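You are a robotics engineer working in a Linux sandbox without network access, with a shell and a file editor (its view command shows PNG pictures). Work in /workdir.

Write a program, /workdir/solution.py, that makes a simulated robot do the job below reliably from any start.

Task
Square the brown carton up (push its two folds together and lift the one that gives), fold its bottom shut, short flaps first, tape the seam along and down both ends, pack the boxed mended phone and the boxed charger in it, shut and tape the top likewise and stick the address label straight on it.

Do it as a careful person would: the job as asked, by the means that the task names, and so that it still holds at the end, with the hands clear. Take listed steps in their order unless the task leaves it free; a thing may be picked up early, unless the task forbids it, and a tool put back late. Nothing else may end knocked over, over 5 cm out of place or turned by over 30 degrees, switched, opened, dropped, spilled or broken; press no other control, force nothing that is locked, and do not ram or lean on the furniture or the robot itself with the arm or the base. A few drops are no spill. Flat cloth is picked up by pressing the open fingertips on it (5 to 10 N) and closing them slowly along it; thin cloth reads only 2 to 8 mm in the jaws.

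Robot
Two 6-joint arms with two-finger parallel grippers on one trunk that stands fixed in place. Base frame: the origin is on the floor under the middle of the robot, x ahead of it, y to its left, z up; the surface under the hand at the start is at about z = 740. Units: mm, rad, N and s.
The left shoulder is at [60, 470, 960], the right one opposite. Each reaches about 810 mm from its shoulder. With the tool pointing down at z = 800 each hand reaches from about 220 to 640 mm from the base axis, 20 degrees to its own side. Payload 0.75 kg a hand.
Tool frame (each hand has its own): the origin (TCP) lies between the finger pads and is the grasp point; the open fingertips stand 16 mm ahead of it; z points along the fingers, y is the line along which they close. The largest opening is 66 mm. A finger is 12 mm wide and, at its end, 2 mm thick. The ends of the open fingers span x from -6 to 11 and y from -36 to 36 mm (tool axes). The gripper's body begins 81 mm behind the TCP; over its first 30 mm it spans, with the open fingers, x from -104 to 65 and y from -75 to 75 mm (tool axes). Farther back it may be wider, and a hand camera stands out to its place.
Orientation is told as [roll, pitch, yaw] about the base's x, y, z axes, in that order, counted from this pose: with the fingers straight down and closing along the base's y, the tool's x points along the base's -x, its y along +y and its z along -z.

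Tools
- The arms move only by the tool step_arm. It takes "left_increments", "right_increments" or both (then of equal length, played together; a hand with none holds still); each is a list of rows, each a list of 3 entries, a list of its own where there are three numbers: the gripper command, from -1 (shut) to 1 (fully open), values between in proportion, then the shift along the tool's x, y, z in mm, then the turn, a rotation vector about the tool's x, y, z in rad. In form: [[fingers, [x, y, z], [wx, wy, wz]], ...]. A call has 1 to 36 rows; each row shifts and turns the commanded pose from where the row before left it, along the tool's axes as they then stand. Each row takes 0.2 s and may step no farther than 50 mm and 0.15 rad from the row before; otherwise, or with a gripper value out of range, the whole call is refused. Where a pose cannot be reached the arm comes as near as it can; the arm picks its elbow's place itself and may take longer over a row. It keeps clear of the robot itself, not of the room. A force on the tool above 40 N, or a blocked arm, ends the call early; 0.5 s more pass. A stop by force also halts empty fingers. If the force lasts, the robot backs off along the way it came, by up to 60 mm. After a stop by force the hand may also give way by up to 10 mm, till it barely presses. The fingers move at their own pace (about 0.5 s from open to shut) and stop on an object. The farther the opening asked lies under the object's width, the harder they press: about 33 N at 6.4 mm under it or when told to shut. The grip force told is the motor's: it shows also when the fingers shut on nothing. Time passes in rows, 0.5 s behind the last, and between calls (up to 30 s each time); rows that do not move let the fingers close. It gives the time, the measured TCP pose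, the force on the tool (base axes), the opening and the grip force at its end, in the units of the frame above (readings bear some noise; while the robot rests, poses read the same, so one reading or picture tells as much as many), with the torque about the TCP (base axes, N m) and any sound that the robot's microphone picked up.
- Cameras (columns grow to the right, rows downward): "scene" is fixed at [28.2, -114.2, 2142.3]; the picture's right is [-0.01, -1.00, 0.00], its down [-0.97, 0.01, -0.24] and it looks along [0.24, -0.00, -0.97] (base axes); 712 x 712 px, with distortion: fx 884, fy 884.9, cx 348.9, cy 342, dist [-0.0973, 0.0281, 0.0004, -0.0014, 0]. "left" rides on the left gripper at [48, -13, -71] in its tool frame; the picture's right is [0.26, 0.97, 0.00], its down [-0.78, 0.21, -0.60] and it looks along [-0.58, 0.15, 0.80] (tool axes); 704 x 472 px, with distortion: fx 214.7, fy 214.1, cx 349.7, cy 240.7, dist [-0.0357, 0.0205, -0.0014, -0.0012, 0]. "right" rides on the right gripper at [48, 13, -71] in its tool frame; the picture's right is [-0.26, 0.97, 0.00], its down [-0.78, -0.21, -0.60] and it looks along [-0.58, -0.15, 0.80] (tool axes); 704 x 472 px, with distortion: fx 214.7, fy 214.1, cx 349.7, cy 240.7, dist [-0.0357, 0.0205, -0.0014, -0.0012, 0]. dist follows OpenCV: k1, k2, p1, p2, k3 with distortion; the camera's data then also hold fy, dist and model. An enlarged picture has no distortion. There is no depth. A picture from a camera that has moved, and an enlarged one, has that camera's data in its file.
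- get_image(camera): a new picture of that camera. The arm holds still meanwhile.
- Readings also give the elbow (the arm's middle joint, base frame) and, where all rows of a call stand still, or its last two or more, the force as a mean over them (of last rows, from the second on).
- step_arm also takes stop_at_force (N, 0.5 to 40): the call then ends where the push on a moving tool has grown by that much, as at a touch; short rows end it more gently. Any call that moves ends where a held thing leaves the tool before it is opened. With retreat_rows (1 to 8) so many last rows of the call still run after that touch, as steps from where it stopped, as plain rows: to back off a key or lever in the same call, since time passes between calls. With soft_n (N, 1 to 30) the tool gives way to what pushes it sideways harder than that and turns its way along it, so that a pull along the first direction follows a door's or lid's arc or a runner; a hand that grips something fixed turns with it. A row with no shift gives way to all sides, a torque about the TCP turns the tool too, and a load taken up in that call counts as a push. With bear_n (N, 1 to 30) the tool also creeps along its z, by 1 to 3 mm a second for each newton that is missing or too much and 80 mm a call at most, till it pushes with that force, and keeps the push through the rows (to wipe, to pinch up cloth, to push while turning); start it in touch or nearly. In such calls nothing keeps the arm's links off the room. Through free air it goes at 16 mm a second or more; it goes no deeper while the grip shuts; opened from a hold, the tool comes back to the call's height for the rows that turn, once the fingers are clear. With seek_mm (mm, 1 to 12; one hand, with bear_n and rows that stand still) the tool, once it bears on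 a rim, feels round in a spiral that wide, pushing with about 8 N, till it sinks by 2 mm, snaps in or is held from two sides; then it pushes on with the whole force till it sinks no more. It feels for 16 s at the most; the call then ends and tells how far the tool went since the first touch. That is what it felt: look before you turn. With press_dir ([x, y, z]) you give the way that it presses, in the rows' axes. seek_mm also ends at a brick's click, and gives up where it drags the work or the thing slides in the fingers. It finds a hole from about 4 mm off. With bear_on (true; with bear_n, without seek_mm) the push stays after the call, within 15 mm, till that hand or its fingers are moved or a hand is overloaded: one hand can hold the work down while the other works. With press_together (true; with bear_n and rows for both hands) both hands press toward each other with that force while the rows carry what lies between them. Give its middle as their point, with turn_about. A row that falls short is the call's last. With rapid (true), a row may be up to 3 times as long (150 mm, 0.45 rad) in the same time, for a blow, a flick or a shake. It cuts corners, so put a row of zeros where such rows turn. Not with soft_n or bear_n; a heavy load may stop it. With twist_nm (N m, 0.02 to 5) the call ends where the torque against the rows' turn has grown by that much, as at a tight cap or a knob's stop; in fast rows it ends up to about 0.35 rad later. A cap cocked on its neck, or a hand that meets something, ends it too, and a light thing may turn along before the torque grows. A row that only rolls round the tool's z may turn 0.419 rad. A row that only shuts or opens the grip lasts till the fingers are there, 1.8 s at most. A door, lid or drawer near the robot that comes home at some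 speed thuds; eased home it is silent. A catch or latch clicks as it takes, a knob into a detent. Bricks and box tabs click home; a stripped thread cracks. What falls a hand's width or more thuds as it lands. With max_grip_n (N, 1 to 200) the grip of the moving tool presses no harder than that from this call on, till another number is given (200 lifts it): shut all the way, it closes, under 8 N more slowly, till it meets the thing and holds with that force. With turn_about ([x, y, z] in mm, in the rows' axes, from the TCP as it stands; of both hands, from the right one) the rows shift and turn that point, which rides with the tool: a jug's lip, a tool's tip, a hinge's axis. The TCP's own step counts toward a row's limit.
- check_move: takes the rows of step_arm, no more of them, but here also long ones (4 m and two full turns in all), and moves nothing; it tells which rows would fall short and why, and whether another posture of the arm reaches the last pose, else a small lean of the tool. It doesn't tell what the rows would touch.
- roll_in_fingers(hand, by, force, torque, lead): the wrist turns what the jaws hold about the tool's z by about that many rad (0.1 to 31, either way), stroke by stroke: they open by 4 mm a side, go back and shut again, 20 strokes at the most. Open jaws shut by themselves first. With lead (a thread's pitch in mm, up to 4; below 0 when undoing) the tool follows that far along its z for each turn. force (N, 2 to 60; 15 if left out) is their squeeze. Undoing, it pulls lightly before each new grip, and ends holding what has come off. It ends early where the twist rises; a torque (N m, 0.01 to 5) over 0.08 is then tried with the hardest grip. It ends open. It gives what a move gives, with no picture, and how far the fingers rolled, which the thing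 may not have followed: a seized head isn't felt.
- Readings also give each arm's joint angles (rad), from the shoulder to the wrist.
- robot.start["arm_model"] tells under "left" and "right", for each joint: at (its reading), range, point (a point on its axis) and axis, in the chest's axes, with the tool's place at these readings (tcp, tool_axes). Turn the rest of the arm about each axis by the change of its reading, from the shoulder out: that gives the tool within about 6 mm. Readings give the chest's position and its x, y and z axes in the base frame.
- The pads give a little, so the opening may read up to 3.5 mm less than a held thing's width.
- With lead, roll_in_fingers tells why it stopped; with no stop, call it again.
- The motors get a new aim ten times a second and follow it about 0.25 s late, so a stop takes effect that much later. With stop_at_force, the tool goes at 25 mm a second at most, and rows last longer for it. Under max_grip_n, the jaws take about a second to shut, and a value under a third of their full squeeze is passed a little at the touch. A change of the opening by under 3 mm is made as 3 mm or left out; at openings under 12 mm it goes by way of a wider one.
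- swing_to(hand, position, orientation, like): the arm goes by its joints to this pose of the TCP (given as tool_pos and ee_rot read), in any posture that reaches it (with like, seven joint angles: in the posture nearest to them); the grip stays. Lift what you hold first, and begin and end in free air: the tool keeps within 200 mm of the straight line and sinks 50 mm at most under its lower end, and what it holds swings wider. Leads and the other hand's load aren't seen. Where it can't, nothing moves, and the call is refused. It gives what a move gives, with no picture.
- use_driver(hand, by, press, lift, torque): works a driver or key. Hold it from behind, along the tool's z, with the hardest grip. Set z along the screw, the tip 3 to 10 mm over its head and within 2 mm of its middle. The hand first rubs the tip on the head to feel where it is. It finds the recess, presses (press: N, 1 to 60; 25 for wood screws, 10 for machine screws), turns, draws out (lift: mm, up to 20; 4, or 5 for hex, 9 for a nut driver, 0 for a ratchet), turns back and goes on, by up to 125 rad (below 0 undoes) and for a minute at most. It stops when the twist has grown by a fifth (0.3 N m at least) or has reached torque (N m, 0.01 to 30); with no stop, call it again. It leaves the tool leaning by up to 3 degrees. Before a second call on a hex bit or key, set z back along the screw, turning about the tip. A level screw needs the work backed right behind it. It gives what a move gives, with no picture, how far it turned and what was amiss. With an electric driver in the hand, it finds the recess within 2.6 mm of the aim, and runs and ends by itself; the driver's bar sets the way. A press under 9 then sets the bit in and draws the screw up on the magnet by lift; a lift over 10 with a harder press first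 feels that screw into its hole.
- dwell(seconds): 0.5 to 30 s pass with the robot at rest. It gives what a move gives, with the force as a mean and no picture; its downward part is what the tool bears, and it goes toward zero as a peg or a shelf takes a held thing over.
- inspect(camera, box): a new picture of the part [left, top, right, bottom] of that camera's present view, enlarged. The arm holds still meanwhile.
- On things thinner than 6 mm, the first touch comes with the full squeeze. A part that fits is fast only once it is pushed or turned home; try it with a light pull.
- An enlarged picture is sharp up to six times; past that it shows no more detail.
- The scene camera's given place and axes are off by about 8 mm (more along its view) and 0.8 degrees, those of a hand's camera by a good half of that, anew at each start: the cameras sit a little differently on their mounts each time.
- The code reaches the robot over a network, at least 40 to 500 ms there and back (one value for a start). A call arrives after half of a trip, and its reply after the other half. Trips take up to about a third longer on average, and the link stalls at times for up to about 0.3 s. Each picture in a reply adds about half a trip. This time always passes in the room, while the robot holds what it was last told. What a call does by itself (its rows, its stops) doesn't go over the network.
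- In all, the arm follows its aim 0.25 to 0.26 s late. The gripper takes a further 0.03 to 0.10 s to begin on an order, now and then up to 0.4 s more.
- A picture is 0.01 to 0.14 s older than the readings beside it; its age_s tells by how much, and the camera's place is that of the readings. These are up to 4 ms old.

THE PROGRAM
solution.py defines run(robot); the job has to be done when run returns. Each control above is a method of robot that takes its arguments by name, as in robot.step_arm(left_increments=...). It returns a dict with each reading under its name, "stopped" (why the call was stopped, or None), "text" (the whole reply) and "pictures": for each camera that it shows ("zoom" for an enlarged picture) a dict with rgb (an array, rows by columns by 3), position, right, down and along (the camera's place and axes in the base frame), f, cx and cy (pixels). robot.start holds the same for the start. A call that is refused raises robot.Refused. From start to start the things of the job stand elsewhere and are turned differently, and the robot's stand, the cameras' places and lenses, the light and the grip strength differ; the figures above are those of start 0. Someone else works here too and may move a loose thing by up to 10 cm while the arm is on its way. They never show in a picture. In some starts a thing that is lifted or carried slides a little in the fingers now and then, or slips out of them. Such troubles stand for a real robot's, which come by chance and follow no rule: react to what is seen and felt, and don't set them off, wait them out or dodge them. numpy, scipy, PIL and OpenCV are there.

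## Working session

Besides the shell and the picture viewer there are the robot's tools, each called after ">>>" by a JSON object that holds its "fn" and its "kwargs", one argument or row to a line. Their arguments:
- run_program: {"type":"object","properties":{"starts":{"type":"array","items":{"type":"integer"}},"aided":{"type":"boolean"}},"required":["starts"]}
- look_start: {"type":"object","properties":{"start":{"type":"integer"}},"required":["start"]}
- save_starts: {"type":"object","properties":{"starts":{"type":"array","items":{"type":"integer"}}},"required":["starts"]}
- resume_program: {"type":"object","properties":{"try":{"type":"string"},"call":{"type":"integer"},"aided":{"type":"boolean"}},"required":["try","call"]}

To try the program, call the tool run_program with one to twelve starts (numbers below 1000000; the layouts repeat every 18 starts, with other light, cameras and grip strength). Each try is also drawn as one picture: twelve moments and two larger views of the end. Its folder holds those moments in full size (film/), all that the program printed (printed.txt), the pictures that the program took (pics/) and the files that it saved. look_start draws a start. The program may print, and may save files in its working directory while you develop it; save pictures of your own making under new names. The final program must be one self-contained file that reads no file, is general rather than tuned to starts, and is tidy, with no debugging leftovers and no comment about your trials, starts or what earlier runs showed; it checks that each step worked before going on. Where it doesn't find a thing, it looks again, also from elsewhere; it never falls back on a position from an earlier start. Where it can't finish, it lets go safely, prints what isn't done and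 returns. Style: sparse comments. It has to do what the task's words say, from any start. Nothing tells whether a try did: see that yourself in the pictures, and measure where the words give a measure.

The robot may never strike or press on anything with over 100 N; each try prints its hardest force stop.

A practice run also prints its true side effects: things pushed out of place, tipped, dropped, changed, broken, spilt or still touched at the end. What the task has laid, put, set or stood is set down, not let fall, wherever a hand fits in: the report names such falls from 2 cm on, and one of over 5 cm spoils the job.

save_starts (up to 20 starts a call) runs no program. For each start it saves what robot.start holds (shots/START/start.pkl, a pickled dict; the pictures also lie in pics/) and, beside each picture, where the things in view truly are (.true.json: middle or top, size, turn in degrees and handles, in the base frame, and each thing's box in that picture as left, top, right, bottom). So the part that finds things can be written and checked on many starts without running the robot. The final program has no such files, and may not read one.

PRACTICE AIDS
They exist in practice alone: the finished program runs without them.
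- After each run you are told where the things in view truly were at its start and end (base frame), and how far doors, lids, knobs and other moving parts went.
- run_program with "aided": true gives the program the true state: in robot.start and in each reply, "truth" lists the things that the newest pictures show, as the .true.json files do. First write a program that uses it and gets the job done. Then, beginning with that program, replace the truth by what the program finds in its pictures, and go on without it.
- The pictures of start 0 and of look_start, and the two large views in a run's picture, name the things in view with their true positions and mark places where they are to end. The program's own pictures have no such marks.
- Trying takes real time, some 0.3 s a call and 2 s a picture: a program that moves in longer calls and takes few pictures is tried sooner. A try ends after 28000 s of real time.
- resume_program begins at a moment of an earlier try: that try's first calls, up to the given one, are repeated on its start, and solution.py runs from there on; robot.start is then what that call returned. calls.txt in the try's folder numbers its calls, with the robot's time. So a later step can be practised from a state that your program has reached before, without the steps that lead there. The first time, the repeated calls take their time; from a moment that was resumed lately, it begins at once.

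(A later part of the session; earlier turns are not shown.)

>>> {"fn": "run_program", "kwargs": {
  "starts": [0,9,11,12],
  "aided": true
}}

```text
start 0: the program ran to its end; ended at 577 s after 313 calls; force stops 0; side effects: none; picture: runs/077_start0/film.png
truly, at the start (base frame, mm): brown carton middle [395.0, -110.0, 742.0], turned -108.0 degrees; boxed mended phone middle [271.0, 123.0, 765.0], turned -80.0 degrees; brown carton inside top [352.0, -96.0, 818.0], turned -108.0 degrees; boxed charger middle [446.0, 204.0, 755.0], turned -162.0 degrees; address label middle [582.0, 137.0, 815.0], turned -88.0 degrees; brown carton front bottom flap middle [310.0, -82.0, 742.0], turned to 0.0 degrees (shut 90.0, open 0.0); brown carton left bottom flap middle [325.0, -50.0, 748.0], turned to 0.0 degrees (shut 90.0, open 0.0); brown carton back bottom flap middle [264.0, -225.0, 751.0], turned to 0.0 degrees (shut 90.0, open 0.0); brown carton left wall middle [406.0, -77.0, 748.0], turned to 2.0 degrees (shut 90.0, open 0.0); brown carton back wall middle [348.0, -253.0, 751.0], turned to 178.0 degrees (shut 90.0, open 0.0); brown carton left top flap middle [486.0, -103.0, 748.0], turned to 0.0 degrees (shut 90.0, open 0.0); brown carton front top flap middle [479.0, -138.0, 742.0], turned to 0.0 degrees (shut 90.0, open 0.0); brown carton back top flap middle [433.0, -280.0, 751.0], turned to 0.0 degrees (shut 90.0, open 0.0); label feeder middle [608.0, 138.0, 777.0], turned -88.0 degrees; grey caddy middle [391.0, 440.0, 764.0], turned -90.0 degrees; red tape gun middle [394.0, -471.0, 769.0], turned 10.0 degrees
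truly, at the end (base frame, mm): brown carton middle [370.0, -207.0, 866.0], turned 2.0 degrees; boxed mended phone middle [276.0, 213.0, 765.0], turned 0.0 degrees; brown carton inside top [367.0, -130.0, 911.0], turned 2.0 degrees; boxed charger middle [446.0, 204.0, 755.0], turned -162.0 degrees; address label middle [582.0, 137.0, 815.0], turned -88.0 degrees; orange press pad middle [315.0, -654.0, 767.0], turned -90.0 degrees; press pad rest middle [315.0, -654.0, 752.0], turned -90.0 degrees; bare display middle [308.0, -758.0, 766.0], turned -90.0 degrees; cracked black glass middle [324.0, -758.0, 768.0], turned -90.0 degrees
truly, parts that move: brown carton front bottom flap turns from 90 (shut) to 0 (open) degrees: 0 at the start, -1.8 to 90.4 on the way, 90.3 at the end; brown carton left bottom flap turns from 90 (shut) to 0 (open) degrees: 0 at the start, 0 to 154.7 on the way, 93.7 at the end; brown carton back bottom flap turns from 90 (shut) to 0 (open) degrees: 0 at the start, 0 to 90.4 on the way, 90.4 at the end; brown carton left wall turns from 90 (shut) to 0 (open) degrees: 2 at the start, 2 to 135 on the way, 87.5 at the end; brown carton back wall turns from 90 (shut) to 0 (open) degrees: 178 at the start, 45 to 178 on the way, 92.5 at the end; brown carton left top flap turns from 90 (shut) to 0 (open) degrees: 0 at the start, 0 to 0 on the way, 0 at the end; brown carton front top flap turns from 90 (shut) to 0 (open) degrees: 0 at the start, -1.7 to 3.3 on the way, 0.3 at the end; brown carton back top flap turns from 90 (shut) to 0 (open) degrees: 0 at the start, -0.5 to 4.1 on the way, 1.4 at the end
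  @301 step 7 Trying again: stopped in row 1 (right hand): the held thing left the tool; the commanded pose is now the measured one
  @309 step 7 Trying again: the right arm cannot reach
  @311 step 7 Trying again: the right arm cannot reach
  @313 step 7 Giving up: the right arm cannot reach
NOT DONE from 7 tape the bottom
calls 313 cpu 38

start 9: the program ran to its end; ended at 1245 s after 630 calls; force stops 0; side effects: none; picture: runs/077_start9/film.png
truly, at the start (base frame, mm): brown carton middle [378.0, -125.0, 742.0], turned -92.0 degrees; boxed mended phone middle [313.0, 136.0, 765.0], turned 102.0 degrees; brown carton inside top [333.0, -123.0, 818.0], turned -92.0 degrees; boxed charger middle [458.0, 108.0, 755.0], turned -138.0 degrees; address label middle [608.0, 111.0, 815.0], turned -68.0 degrees; brown carton back top flap middle [461.0, -278.0, 751.0], turned to 0.0 degrees (shut 90.0, open 0.0); brown carton back wall middle [372.0, -275.0, 751.0], turned to 178.0 degrees (shut 90.0, open 0.0); brown carton front top flap middle [466.0, -128.0, 742.0], turned to 0.0 degrees (shut 90.0, open 0.0); brown carton back bottom flap middle [283.0, -271.0, 751.0], turned to 0.0 degrees (shut 90.0, open 0.0); brown carton left top flap middle [464.0, -93.0, 748.0], turned to 0.0 degrees (shut 90.0, open 0.0); brown carton left wall middle [379.0, -90.0, 748.0], turned to 2.0 degrees (shut 90.0, open 0.0); brown carton front bottom flap middle [289.0, -122.0, 742.0], turned to 0.0 degrees (shut 90.0, open 0.0); brown carton left bottom flap middle [294.0, -87.0, 748.0], turned to 0.0 degrees (shut 90.0, open 0.0); red tape gun middle [444.0, -471.0, 769.0], turned 10.0 degrees; leaflet middle [745.0, -247.0, 873.0], turned -92.0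 degrees; label feeder middle [632.0, 121.0, 777.0], turned -68.0 degrees
truly, at the end (base frame, mm): brown carton middle [401.0, -235.0, 792.0], turned 179.0 degrees; boxed mended phone middle [415.0, -155.0, 770.0], turned 89.0 degrees; boxed charger middle [357.0, -156.0, 762.0], turned 90.0 degrees; address label middle [398.0, -132.0, 845.0], turned -91.0 degrees; orange press pad middle [365.0, -654.0, 767.0], turned -90.0 degrees; press pad rest middle [365.0, -654.0, 752.0], turned -90.0 degrees; bare display middle [358.0, -758.0, 766.0], turned -90.0 degrees; cracked black glass middle [374.0, -758.0, 768.0], turned -90.0 degrees; red dust blower middle [500.0, 605.0, 800.0], turned -90.0 degrees
truly, parts that move: brown carton back top flap turns from 90 (shut) to 0 (open) degrees: 0 at the start, -38.1 to 90.4 on the way, 90.3 at the end; brown carton back wall turns from 90 (shut) to 0 (open) degrees: 178 at the start, 48 to 178 on the way, 92.3 at the end; brown carton front top flap turns from 90 (shut) to 0 (open) degrees: 0 at the start, -40.8 to 90.4 on the way, 90.3 at the end; brown carton back bottom flap turns from 90 (shut) to 0 (open) degrees: 0 at the start, 0 to 90.4 on the way, 90 at the end; brown carton left top flap turns from 90 (shut) to 0 (open) degrees: 0 at the start, 0 to 153.1 on the way, 92.6 at the end; brown carton left wall turns from 90 (shut) to 0 (open) degrees: 2 at the start, 2 to 132 on the way, 87.7 at the end; brown carton front bottom flap turns from 90 (shut) to 0 (open) degrees: 0 at the start, -1.6 to 90.4 on the way, 90 at the end; brown carton left bottom flap turns from 90 (shut) to 0 (open) degrees: 0 at the start, 0 to 155.5 on the way, 89.7 at the end
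label [-2 26 2] skew -0.0 0
calls 630 cpu 58

start 11: the program ran to its end; ended at 1241 s after 648 calls; force stops 0; side effects: none; picture: runs/077_start11/film.png
truly, at the start (base frame, mm): boxed mended phone middle [310.0, 161.0, 765.0], turned -51.0 degrees; brown carton inside top [419.0, -124.0, 818.0], turned -113.0 degrees; boxed charger middle [431.0, 193.0, 755.0], turned 106.0 degrees; address label middle [515.0, 105.0, 815.0], turned -90.0 degrees; brown carton front bottom flap middle [378.0, -107.0, 742.0], turned to 0.0 degrees (shut 90.0, open 0.0); brown carton left bottom flap middle [395.0, -76.0, 748.0], turned to 0.0 degrees (shut 90.0, open 0.0); brown carton back bottom flap middle [320.0, -245.0, 751.0], turned to 0.0 degrees (shut 90.0, open 0.0); label feeder middle [541.0, 105.0, 777.0], turned -90.0 degrees; brown carton left wall middle [474.0, -109.0, 748.0], turned to 2.0 degrees (shut 90.0, open 0.0); brown carton back wall middle [402.0, -279.0, 751.0], turned to 178.0 degrees (shut 90.0, open 0.0); brown carton left top flap middle [552.0, -141.0, 748.0], turned to 0.0 degrees (shut 90.0, open 0.0); brown carton front top flap middle [542.0, -175.0, 742.0], turned to 0.0 degrees (shut 90.0, open 0.0); brown carton back top flap middle [484.0, -314.0, 751.0], turned to 0.0 degrees (shut 90.0, open 0.0); grey caddy middle [391.0, 390.0, 764.0], turned -90.0 degrees
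truly, at the end (base frame, mm): brown carton middle [396.0, -239.0, 792.0], turned -180.0 degrees; boxed mended phone middle [409.0, -161.0, 770.0], turned -90.0 degrees; boxed charger middle [353.0, -163.0, 762.0], turned 90.0 degrees; address label middle [391.0, -138.0, 845.0], turned -90.0 degrees; orange press pad middle [315.0, -704.0, 767.0], turned -90.0 degrees; red dust blower middle [450.0, 555.0, 800.0], turned -90.0 degrees; red tape gun middle [391.0, -520.0, 769.0], turned 11.0 degrees; press pad rest middle [315.0, -704.0, 752.0], turned -90.0 degrees
truly, parts that move: brown carton front bottom flap turns from 90 (shut) to 0 (open) degrees: 0 at the start, -1.7 to 90.4 on the way, 90 at the end; brown carton left bottom flap turns from 90 (shut) to 0 (open) degrees: 0 at the start, 0 to 154.9 on the way, 89.7 at the end; brown carton back bottom flap turns from 90 (shut) to 0 (open) degrees: 0 at the start, 0 to 90.4 on the way, 90 at the end; brown carton left wall turns from 90 (shut) to 0 (open) degrees: 2 at the start, 2 to 133.6 on the way, 87.6 at the end; brown carton back wall turns from 90 (shut) to 0 (open) degrees: 178 at the start, 46.4 to 178 on the way, 92.4 at the end; brown carton left top flap turns from 90 (shut) to 0 (open) degrees: 0 at the start, 0 to 153.5 on the way, 92.7 at the end; brown carton front top flap turns from 90 (shut) to 0 (open) degrees: 0 at the start, -41.1 to 90.4 on the way, 90.3 at the end; brown carton back top flap turns from 90 (shut) to 0 (open) degrees: 0 at the start, -41 to 90.4 on the way, 90.4 at the end
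  @376 step 11 Trying again: the charger was not gripped
label [-2 24 2] skew 0.0 0
calls 648 cpu 66

start 12: the program ran to its end; ended at 986 s after 507 calls; force stops 0; side effects: none; picture: runs/077_start12/film.png
truly, at the start (base frame, mm): brown carton middle [431.0, -226.0, 742.0], turned -98.0 degrees; boxed mended phone middle [349.0, 75.0, 765.0], turned -94.0 degrees; brown carton inside top [387.0, -220.0, 818.0], turned -98.0 degrees; boxed charger middle [478.0, -39.0, 755.0], turned 4.0 degrees; address label middle [605.0, 39.0, 815.0], turned -121.0 degrees; brown carton back bottom flap middle [323.0, -363.0, 751.0], turned to 0.0 degrees (shut 90.0, open 0.0); brown carton back wall middle [411.0, -374.0, 751.0], turned to 178.0 degrees (shut 90.0, open 0.0); brown carton front bottom flap middle [343.0, -214.0, 742.0], turned to 0.0 degrees (shut 90.0, open 0.0); brown carton left bottom flap middle [351.0, -180.0, 748.0], turned to 0.0 degrees (shut 90.0, open 0.0); brown carton left wall middle [435.0, -191.0, 748.0], turned to 2.0 degrees (shut 90.0, open 0.0); brown carton back top flap middle [499.0, -386.0, 751.0], turned to 0.0 degrees (shut 90.0, open 0.0); label feeder middle [628.0, 25.0, 777.0], turned -121.0 degrees; brown carton front top flap middle [519.0, -238.0, 742.0], turned to 0.0 degrees (shut 90.0, open 0.0); brown carton left top flap middle [520.0, -202.0, 748.0], turned to 0.0 degrees (shut 90.0, open 0.0); grey caddy middle [441.0, 340.0, 764.0], turned -90.0 degrees; red tape gun middle [444.0, -571.0, 769.0], turned 10.0 degrees
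truly, at the end (base frame, mm): brown carton middle [401.0, -225.0, 792.0], turned 179.0 degrees; boxed mended phone middle [417.0, -147.0, 771.0], turned 89.0 degrees; brown carton inside top [402.0, -149.0, 748.0], turned 179.0 degrees; boxed charger middle [357.0, -146.0, 762.0], turned -91.0 degrees; address label middle [605.0, 39.0, 815.0], turned -121.0 degrees; orange press pad middle [365.0, -754.0, 767.0], turned -90.0 degrees; red tape gun middle [443.0, -567.0, 769.0], turned 10.0 degrees; red dust blower middle [500.0, 505.0, 800.0], turned -90.0 degrees; press pad rest middle [365.0, -754.0, 752.0], turned -90.0 degrees; brown carton front top flap middle [400.0, -238.0, 879.0], turned to -19.0 degrees (shut 90.0, open 0.0)
truly, parts that move: brown carton back bottom flap turns from 90 (shut) to 0 (open) degrees: 0 at the start, 0 to 90.4 on the way, 90.1 at the end; brown carton back wall turns from 90 (shut) to 0 (open) degrees: 178 at the start, 46.4 to 178 on the way, 92.2 at the end; brown carton front bottom flap turns from 90 (shut) to 0 (open) degrees: 0 at the start, -1.6 to 90.4 on the way, 90.1 at the end; brown carton left bottom flap turns from 90 (shut) to 0 (open) degrees: 0 at the start, 0 to 154.3 on the way, 89.8 at the end; brown carton left wall turns from 90 (shut) to 0 (open) degrees: 2 at the start, 2 to 133.6 on the way, 87.8 at the end; brown carton back top flap turns from 90 (shut) to 0 (open) degrees: 0 at the start, -38.3 to 6.4 on the way, -16.1 at the end; brown carton front top flap turns from 90 (shut) to 0 (open) degrees: 0 at the start, -43.9 to 4.1 on the way, -19 at the end; brown carton left top flap turns from 90 (shut) to 0 (open) degrees: 0 at the start, 0 to 153.1 on the way, 92.7 at the end
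  @74 step 1 Trying again: the charger may have been moved
  @466 step 14 Trying again: the left arm cannot reach [398. -48. 964.]
  @484 step 14 Trying again: the left arm cannot reach
  @501 step 14 Trying again: the left arm cannot reach
  @507 step 14 Giving up: the left arm cannot reach
NOT DONE from 14 turn it for taping
calls 507 cpu 74
```

```bash
cd /workdir && sed -n '/STEP 7/,/^301 FAILED/p' runs/077_start0/log.txt | cut -c1-150 | tail -62; grep -h "SEE held_gun" runs/077_start9/log.txt runs/077_start11/log.txt | cut -c1-120;  grep "SEE gun" runs/077_start0/log.txt
```

```text
239 SEE held_gun [-4 0 -3 0 1 -0] sc0.62 true[-9 -6 -4 -0 1 -0] roller err[7 1 5] 0.4s
240 step 2 t486 r[520 -137 1121] e[1 2 3] F[10 2 11] Ty-0.01 g21.8 rip 
241 step 1 t487 r[519 -137 1121] e[-1 -2 1] F[-2 0 -2] Ty0.19 g21.8  
242 step 4 t488 r[499 -136 1121] e[-1 0 -0] F[9 2 2] Ty0.20 g21.8 rip 
243 step 1 t489 r[493 -136 1121] e[0 0 -0] F[8 1 3] Ty0.18 g21.8  
244 step 4 t491 r[472 -137 1122] e[1 -1 -0] F[6 1 2] Ty0.17 g21.8 rip 
245 step 1 t491 r[466 -136 1122] e[-0 -0 -0] F[7 2 2] Ty0.10 g21.8  
246 step 4 t493 r[446 -137 1122] e[1 -1 -0] F[6 2 2] Ty0.15 g21.8 rip 
247 step 1 t494 r[441 -137 1122] e[2 -1 -0] F[7 2 2] Ty0.11 g21.8  
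248 step 24 t499 l[354 -74 936] e[-3 1 1] F[3 -4 20] Ty-0.02 g65.9  
249 step 1 t500 r[439 -136 1122] e[1 -0 -0] F[5 2 1] Ty0.16 g21.8  
250 step 4 t501 r[417 -137 1123] e[1 0 0] F[7 1 3] Ty0.08 g21.8 rip 
251 step 3 t502 r[400 -136 1124] e[2 1 -0] F[7 1 4] Ty0.03 g21.8 rip 
252 step 4 t504 r[375 -139 1124] e[1 -1 0] F[7 2 4] Ty-0.03 g21.8 rip 
253 step 3 t505 r[360 -138 1124] e[3 -1 0] F[6 2 3] Ty-0.04 g21.8  
254 step 4 t506 r[338 -139 1123] e[3 -1 -0] F[6 1 4] Ty-0.11 g21.8 rip 
255 step 2 t507 r[326 -139 1123] e[3 -1 -0] F[6 2 3] Ty-0.10 g21.8  
256 step 4 t509 r[305 -137 1123] e[1 0 -0] F[6 1 2] Ty-0.10 g21.8 rip 
257 step 2 t510 r[295 -137 1122] e[2 0 -0] F[5 1 2] Ty-0.11 g21.8 rip 
258 step 4 t511 r[274 -138 1121] e[5 -0 0] F[5 2 5] Ty-0.22 g21.8  
259 step 2 t512 r[263 -139 1121] e[4 -0 0] F[5 2 4] Ty-0.28 g21.8 rip 
260 step 4 t513 r[241 -139 1120] e[4 -1 -0] F[5 2 3] Ty-0.23 g21.8 rip 
261 step 1 t514 r[236 -139 1119] e[3 -1 -0] F[4 3 2] Ty-0.15 g21.8  
262 step 4 t516 r[222 -139 1123] e[-2 0 3] F[4 2 -4] Ty0.23 g21.8  
263 step 4 t517 r[204 -138 1115] e[-1 1 2] F[5 4 -4] Ty0.22 g21.8  
264 step 4 t518 r[186 -139 1108] e[-2 1 0] F[4 4 -5] Ty0.20 g21.8  
265 step 4 t520 r[167 -139 1101] e[-2 1 -0] F[5 4 -5] Ty0.22 g21.8  
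266 step 4 t521 r[148 -139 1096] e[-2 1 3] F[3 3 -4] Ty0.26 g21.8  
267 step 4 t522 r[137 -139 1078] e[-2 -2 -4] F[0 -0 -0] Ty0.28 g21.8  
268 step 4 t524 r[123 -138 1065] e[-2 1 -2] F[0 -0 -0] Ty0.30 g21.8  
269 step 4 t525 r[110 -139 1050] e[-1 0 -3] F[0 -1 -1] Ty0.27 g21.8  
270 step 4 t527 r[97 -139 1038] e[-1 -0 -2] F[0 -0 -0] Ty0.30 g21.8  
271 step 3 t528 r[94 -139 1015] e[-2 -0 -4] F[1 0 0] Ty0.32 g21.8  
272 SEE held_gun [-2 -0 -5 -0 1 0] sc0.65 true[1 -5 -4 0 1 0] roller err[5 -1 2] 0.4s
273 step 3 t530 r[102 -136 1016] e[-3 4 -2] F[-5 -4 -0] Ty0.49 g21.8  
274 step 2 t530 r[104 -134 1017] e[-4 6 -2] F[-6 -2 -2] Ty0.64 g21.8 rip 
275 step 1 t531 r[105 -134 1017] e[-5 6 -5] F[-5 -2 0] Ty0.88 g22.2  
276 step 1 t532 r[105 -134 1016] e[-5 6 -7] F[-6 -1 -1] Ty0.88 g22.6  
277 step 1 t533 r[105 -133 1017] e[-5 6 -7] F[-4 0 -4] Ty1.01 g23.4  
278 step 4 t535 r[108 -135 1005] e[-7 5 -4] F[-8 -4 -2] Ty0.77 g23.4 rip 
279 step 3 t536 r[118 -135 1003] e[-6 6 -2] F[-11 -3 1] Ty0.86 g23.4  
280 step 1 t536 r[134 -137 1015] e[-5 2 -3] F[-4 2 -10] Ty0.95 g23.8  
281 step 1 t537 r[145 -136 1024] e[-4 1 -1] F[-5 1 -11] Ty0.98 g23.8  
282 step 1 t538 r[156 -136 1031] e[-4 3 -0] F[-5 1 -10] Ty0.88 g23.8 snap 
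283 step 4 t540 r[144 -136 1052] e[2 3 3] F[2 1 -9] Ty0.25 g23.8  
284 step 4 t541 r[140 -137 1087] e[1 3 3] F[2 0 -9] Ty0.25 g23.8  
285 step 4 t542 r[135 -137 1125] e[-0 2 5] F[3 1 -9] Ty0.25 g23.8  
286 SEE held_gun [-3 -0 -3 -0 -1 10] sc0.71 true[-1 -8 -4 -0 -0 9] roller err[5 0 3] 0.4s
287 step 6 t545 l[357 -76 975] e[0 -1 -0] F[-0 0 -3] Ty-0.03 g65.9  
288 step 28 t551 l[229 569 1141] e[0 -0 -1] F[2 0 3] Ty-0.15 g65.9  
290 step 4 t553 r[207 -191 1161] e[-1 3 3] F[0 1 -8] Ty0.22 g23.8  
291 step 4 t554 r[317 -231 1168] e[-1 1 2] F[-4 0 -6] Ty0.19 g23.8  
292 step 4 t556 r[411 -326 1157] e[-0 1 1] F[-5 1 -6] Ty0.15 g23.8  
293 step 1 t556 r[428 -356 1151] e[-0 3 0] F[-4 1 -5] Ty0.12 g23.4  
294 step 2 t557 r[429 -357 1111] e[-0 1 -0] F[1 -0 -3] Ty0.15 g23.4  
296 SEE held_gun [-5 -0 -3 0 1 9] sc0.73 true[-5 -8 -7 0 1 9] roller err[9 -1 3] 0.4s
297 step 4 t560 r[412 -376 1077] e[-4 1 -2] F[2 2 -2] Ty0.18 g23.4  
298 step 4 t561 r[395 -396 1031] e[-3 2 -2] F[0 1 -2] Ty0.24 g23.4  
299 step 4 t563 r[390 -420 978] e[-3 -2 -5] F[-4 2 -2] Ty0.31 g23.4  
300 step 4 t564 r[388 -439 927] e[-2 -1 -4] F[-5 1 0] Ty0.04 g24.2  
301 step 4 t565 r[389 -443 919] e[6 -4 -3] F[0 0 -1] Ty-0.01 g0.0  stopped in row 1 (right hand): the held thing left the tool; the commanded pose is 
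301 FAILED stopped in row 1 (right hand): the held thing left the tool; the commanded pose is now the measured one check:318<play:348<play:2189<follow
228 SEE held_gun [-1 0 4 0 -0 1] sc0.65 true[4 -1 -0 -0 1 -0] roller err[1 2 -5] 0.4s
238 SEE held_gun [-1 0 4 -0 -0 0] sc0.63 true[3 -2 -1 0 0 0] roller err[1 2 -4] 0.4s
240 SEE held_gun [-1 -0 4 0 -0 1] sc0.63 true[3 -1 -0 0 1 0] roller err[1 2 -4] 0.4s
254 SEE held_gun [-5 0 4 -0 -0 -0] sc0.62 true[-0 -1 -1 -0 0 -1] roller err[-0 3 -4] 0.3s
287 SEE held_gun [-4 -0 3 0 -1 0] sc0.67 true[-4 0 2 0 -1 -1] roller err[-2 1 -3] 0.4s
303 SEE held_gun [-6 -1 4 0 -2 10] sc0.68 true[-4 -2 2 -0 -1 9] roller err[-2 1 -2] 0.4s
313 SEE held_gun [-9 -1 4 0 -2 8] sc0.66 true[-3 -2 -1 -0 -1 7] roller err[1 4 -5] 0.4s
321 SEE held_gun [-9 1 5 0 -0 0] sc0.67 true[-5 -2 -0 0 0 1] roller err[3 5 -4] 0.4s
486 SEE held_gun [-2 0 5 0 -1 0] sc0.64 true[2 -1 -0 0 -0 -1] roller err[-0 4 -4] 0.4s
497 SEE held_gun [-3 0 5 -0 -1 0] sc0.63 true[2 -1 -1 -0 0 -0] roller err[-0 3 -5] 0.5s
499 SEE held_gun [-2 0 5 -0 -1 0] sc0.63 true[2 -1 -1 -0 0 -0] roller err[-0 3 -4] 0.5s
513 SEE held_gun [-6 0 4 -0 0 -0] sc0.58 true[-2 -1 0 -0 1 -1] roller err[-2 2 -4] 0.5s
546 SEE held_gun [-6 -0 3 -0 -0 1] sc0.66 true[-6 1 2 0 -0 -0] roller err[-2 1 -2] 0.4s
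560 SEE held_gun [-8 -1 4 0 -1 9] sc0.67 true[-6 -2 2 -0 -1 8] roller err[-1 1 -2] 0.4s
570 SEE held_gun [-11 -1 5 -0 -1 8] sc0.67 true[-4 -3 0 -0 -0 7] roller err[1 2 -6] 0.4s
578 SEE held_gun [-10 1 5 -0 0 -0] sc0.64 true[-6 -2 -0 0 1 1] roller err[3 6 -4] 0.4s
214 SEE held_gun [-1 0 3 0 -0 0] sc0.67 true[2 -6 -7 0 0 0] roller err[8 6 -2] 0.4s
225 SEE held_gun [-2 -0 3 0 -1 1] sc0.66 true[0 -6 -7 0 0 1] roller err[6 7 -3] 0.4s
227 SEE held_gun [-2 0 3 -0 -0 0] sc0.67 true[1 -6 -6 0 1 0] roller err[6 6 -3] 0.4s
243 SEE held_gun [-8 0 3 -0 0 -1] sc0.68 true[-5 -6 -7 -0 1 -0] roller err[6 6 -4] 0.4s
276 SEE held_gun [-8 -0 2 0 -1 0] sc0.70 true[-2 -2 -3 0 -1 -0] roller err[5 4 -2] 0.4s
293 SEE held_gun [-9 -2 3 0 -1 15] sc0.72 true[-3 -7 -4 -0 -0 16] roller err[9 5 -1] 0.4s
303 SEE held_gun [-9 -2 3 -0 -2 13] sc0.75 true[-6 -9 -7 -0 -0 12] roller err[6 5 0] 0.3s
311 SEE held_gun [-12 1 3 -0 -2 -0] sc0.70 true[0 1 1 -0 -1 1] roller err[11 7 0] 0.4s
496 SEE held_gun [-1 0 3 0 -0 0] sc0.67 true[2 -6 -7 0 1 1] roller err[8 3 -2] 0.4s
508 SEE held_gun [-2 0 3 -0 -1 0] sc0.64 true[0 -6 -6 0 1 0] roller err[5 4 -2] 0.5s
510 SEE held_gun [-2 -0 3 0 -1 1] sc0.65 true[0 -6 -6 0 1 0] roller err[5 4 -1] 0.4s
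526 SEE held_gun [-8 0 2 0 1 -1] sc0.65 true[-5 -7 -6 -0 3 -0] roller err[8 4 -3] 0.5s
559 SEE held_gun [-8 -0 2 -0 1 0] sc0.71 true[-1 -1 -4 -0 1 -0] roller err[5 4 -5] 0.4s
577 SEE held_gun [-11 -2 3 -0 0 15] sc0.73 true[-5 -7 -4 0 1 14] roller err[7 6 -2] 0.4s
586 SEE held_gun [-12 -2 3 -0 -0 13] sc0.74 true[-7 -9 -7 0 1 13] roller err[7 4 -1] 0.4s
594 SEE held_gun [-14 1 3 -0 -0 -0] sc0.70 true[-2 1 0 0 1 0] roller err[10 6 -1] 0.3s
204 SEE gun [255 -514 769] 10 sc0.71 err[9 1 0 -0] 0.1s
309 SEE gun [342 -260 769] -47 sc0.66 err[11 1 0 -0] 2.3s
311 SEE gun [342 -260 769] -47 sc0.64 err[11 1 0 -0] 0.1s
313 SEE gun [342 -260 769] -47 sc0.65 err[11 1 0 -0] 0.1s
```

```bash
cd /workdir && ls && wc -l src/*.py && cat b.sh
```

```text
__pycache__
b.sh
dev
mont.py
pics
runs
shots
solution.py
src
start0
   489 src/a_base.py
   171 src/b_cal.py
   270 src/c_things.py
   188 src/d_plan.py
   167 src/e_fit.py
   323 src/f_sight.py
   543 src/g_job.py
  2151 total
#!/bin/bash
# ./b.sh [-r RUN STEP] [python assignments]   builds the practice program
cd /workdir; R="RESUME=None"
if [ "$1" = -r ]; then
  f=$(find runs/$2* -name "mark_$3.pkl" | head -1)
  R=$(python3 -c "
import base64,pickle,sys,zlib
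b=open('$f','rb').read();print('RESUME=%r'%base64.b64encode(zlib.compress(b)));print('$f call',pickle.loads(b)[1],file=sys.stderr)")
  shift 3
fi
(cat src/*.py dev/harness.py; echo "$R"; echo "UNTIL=99;SHOW=()"; for a in "$@"; do echo "$a"; done) > solution.py; python3 -m py_compile solution.py; date
```

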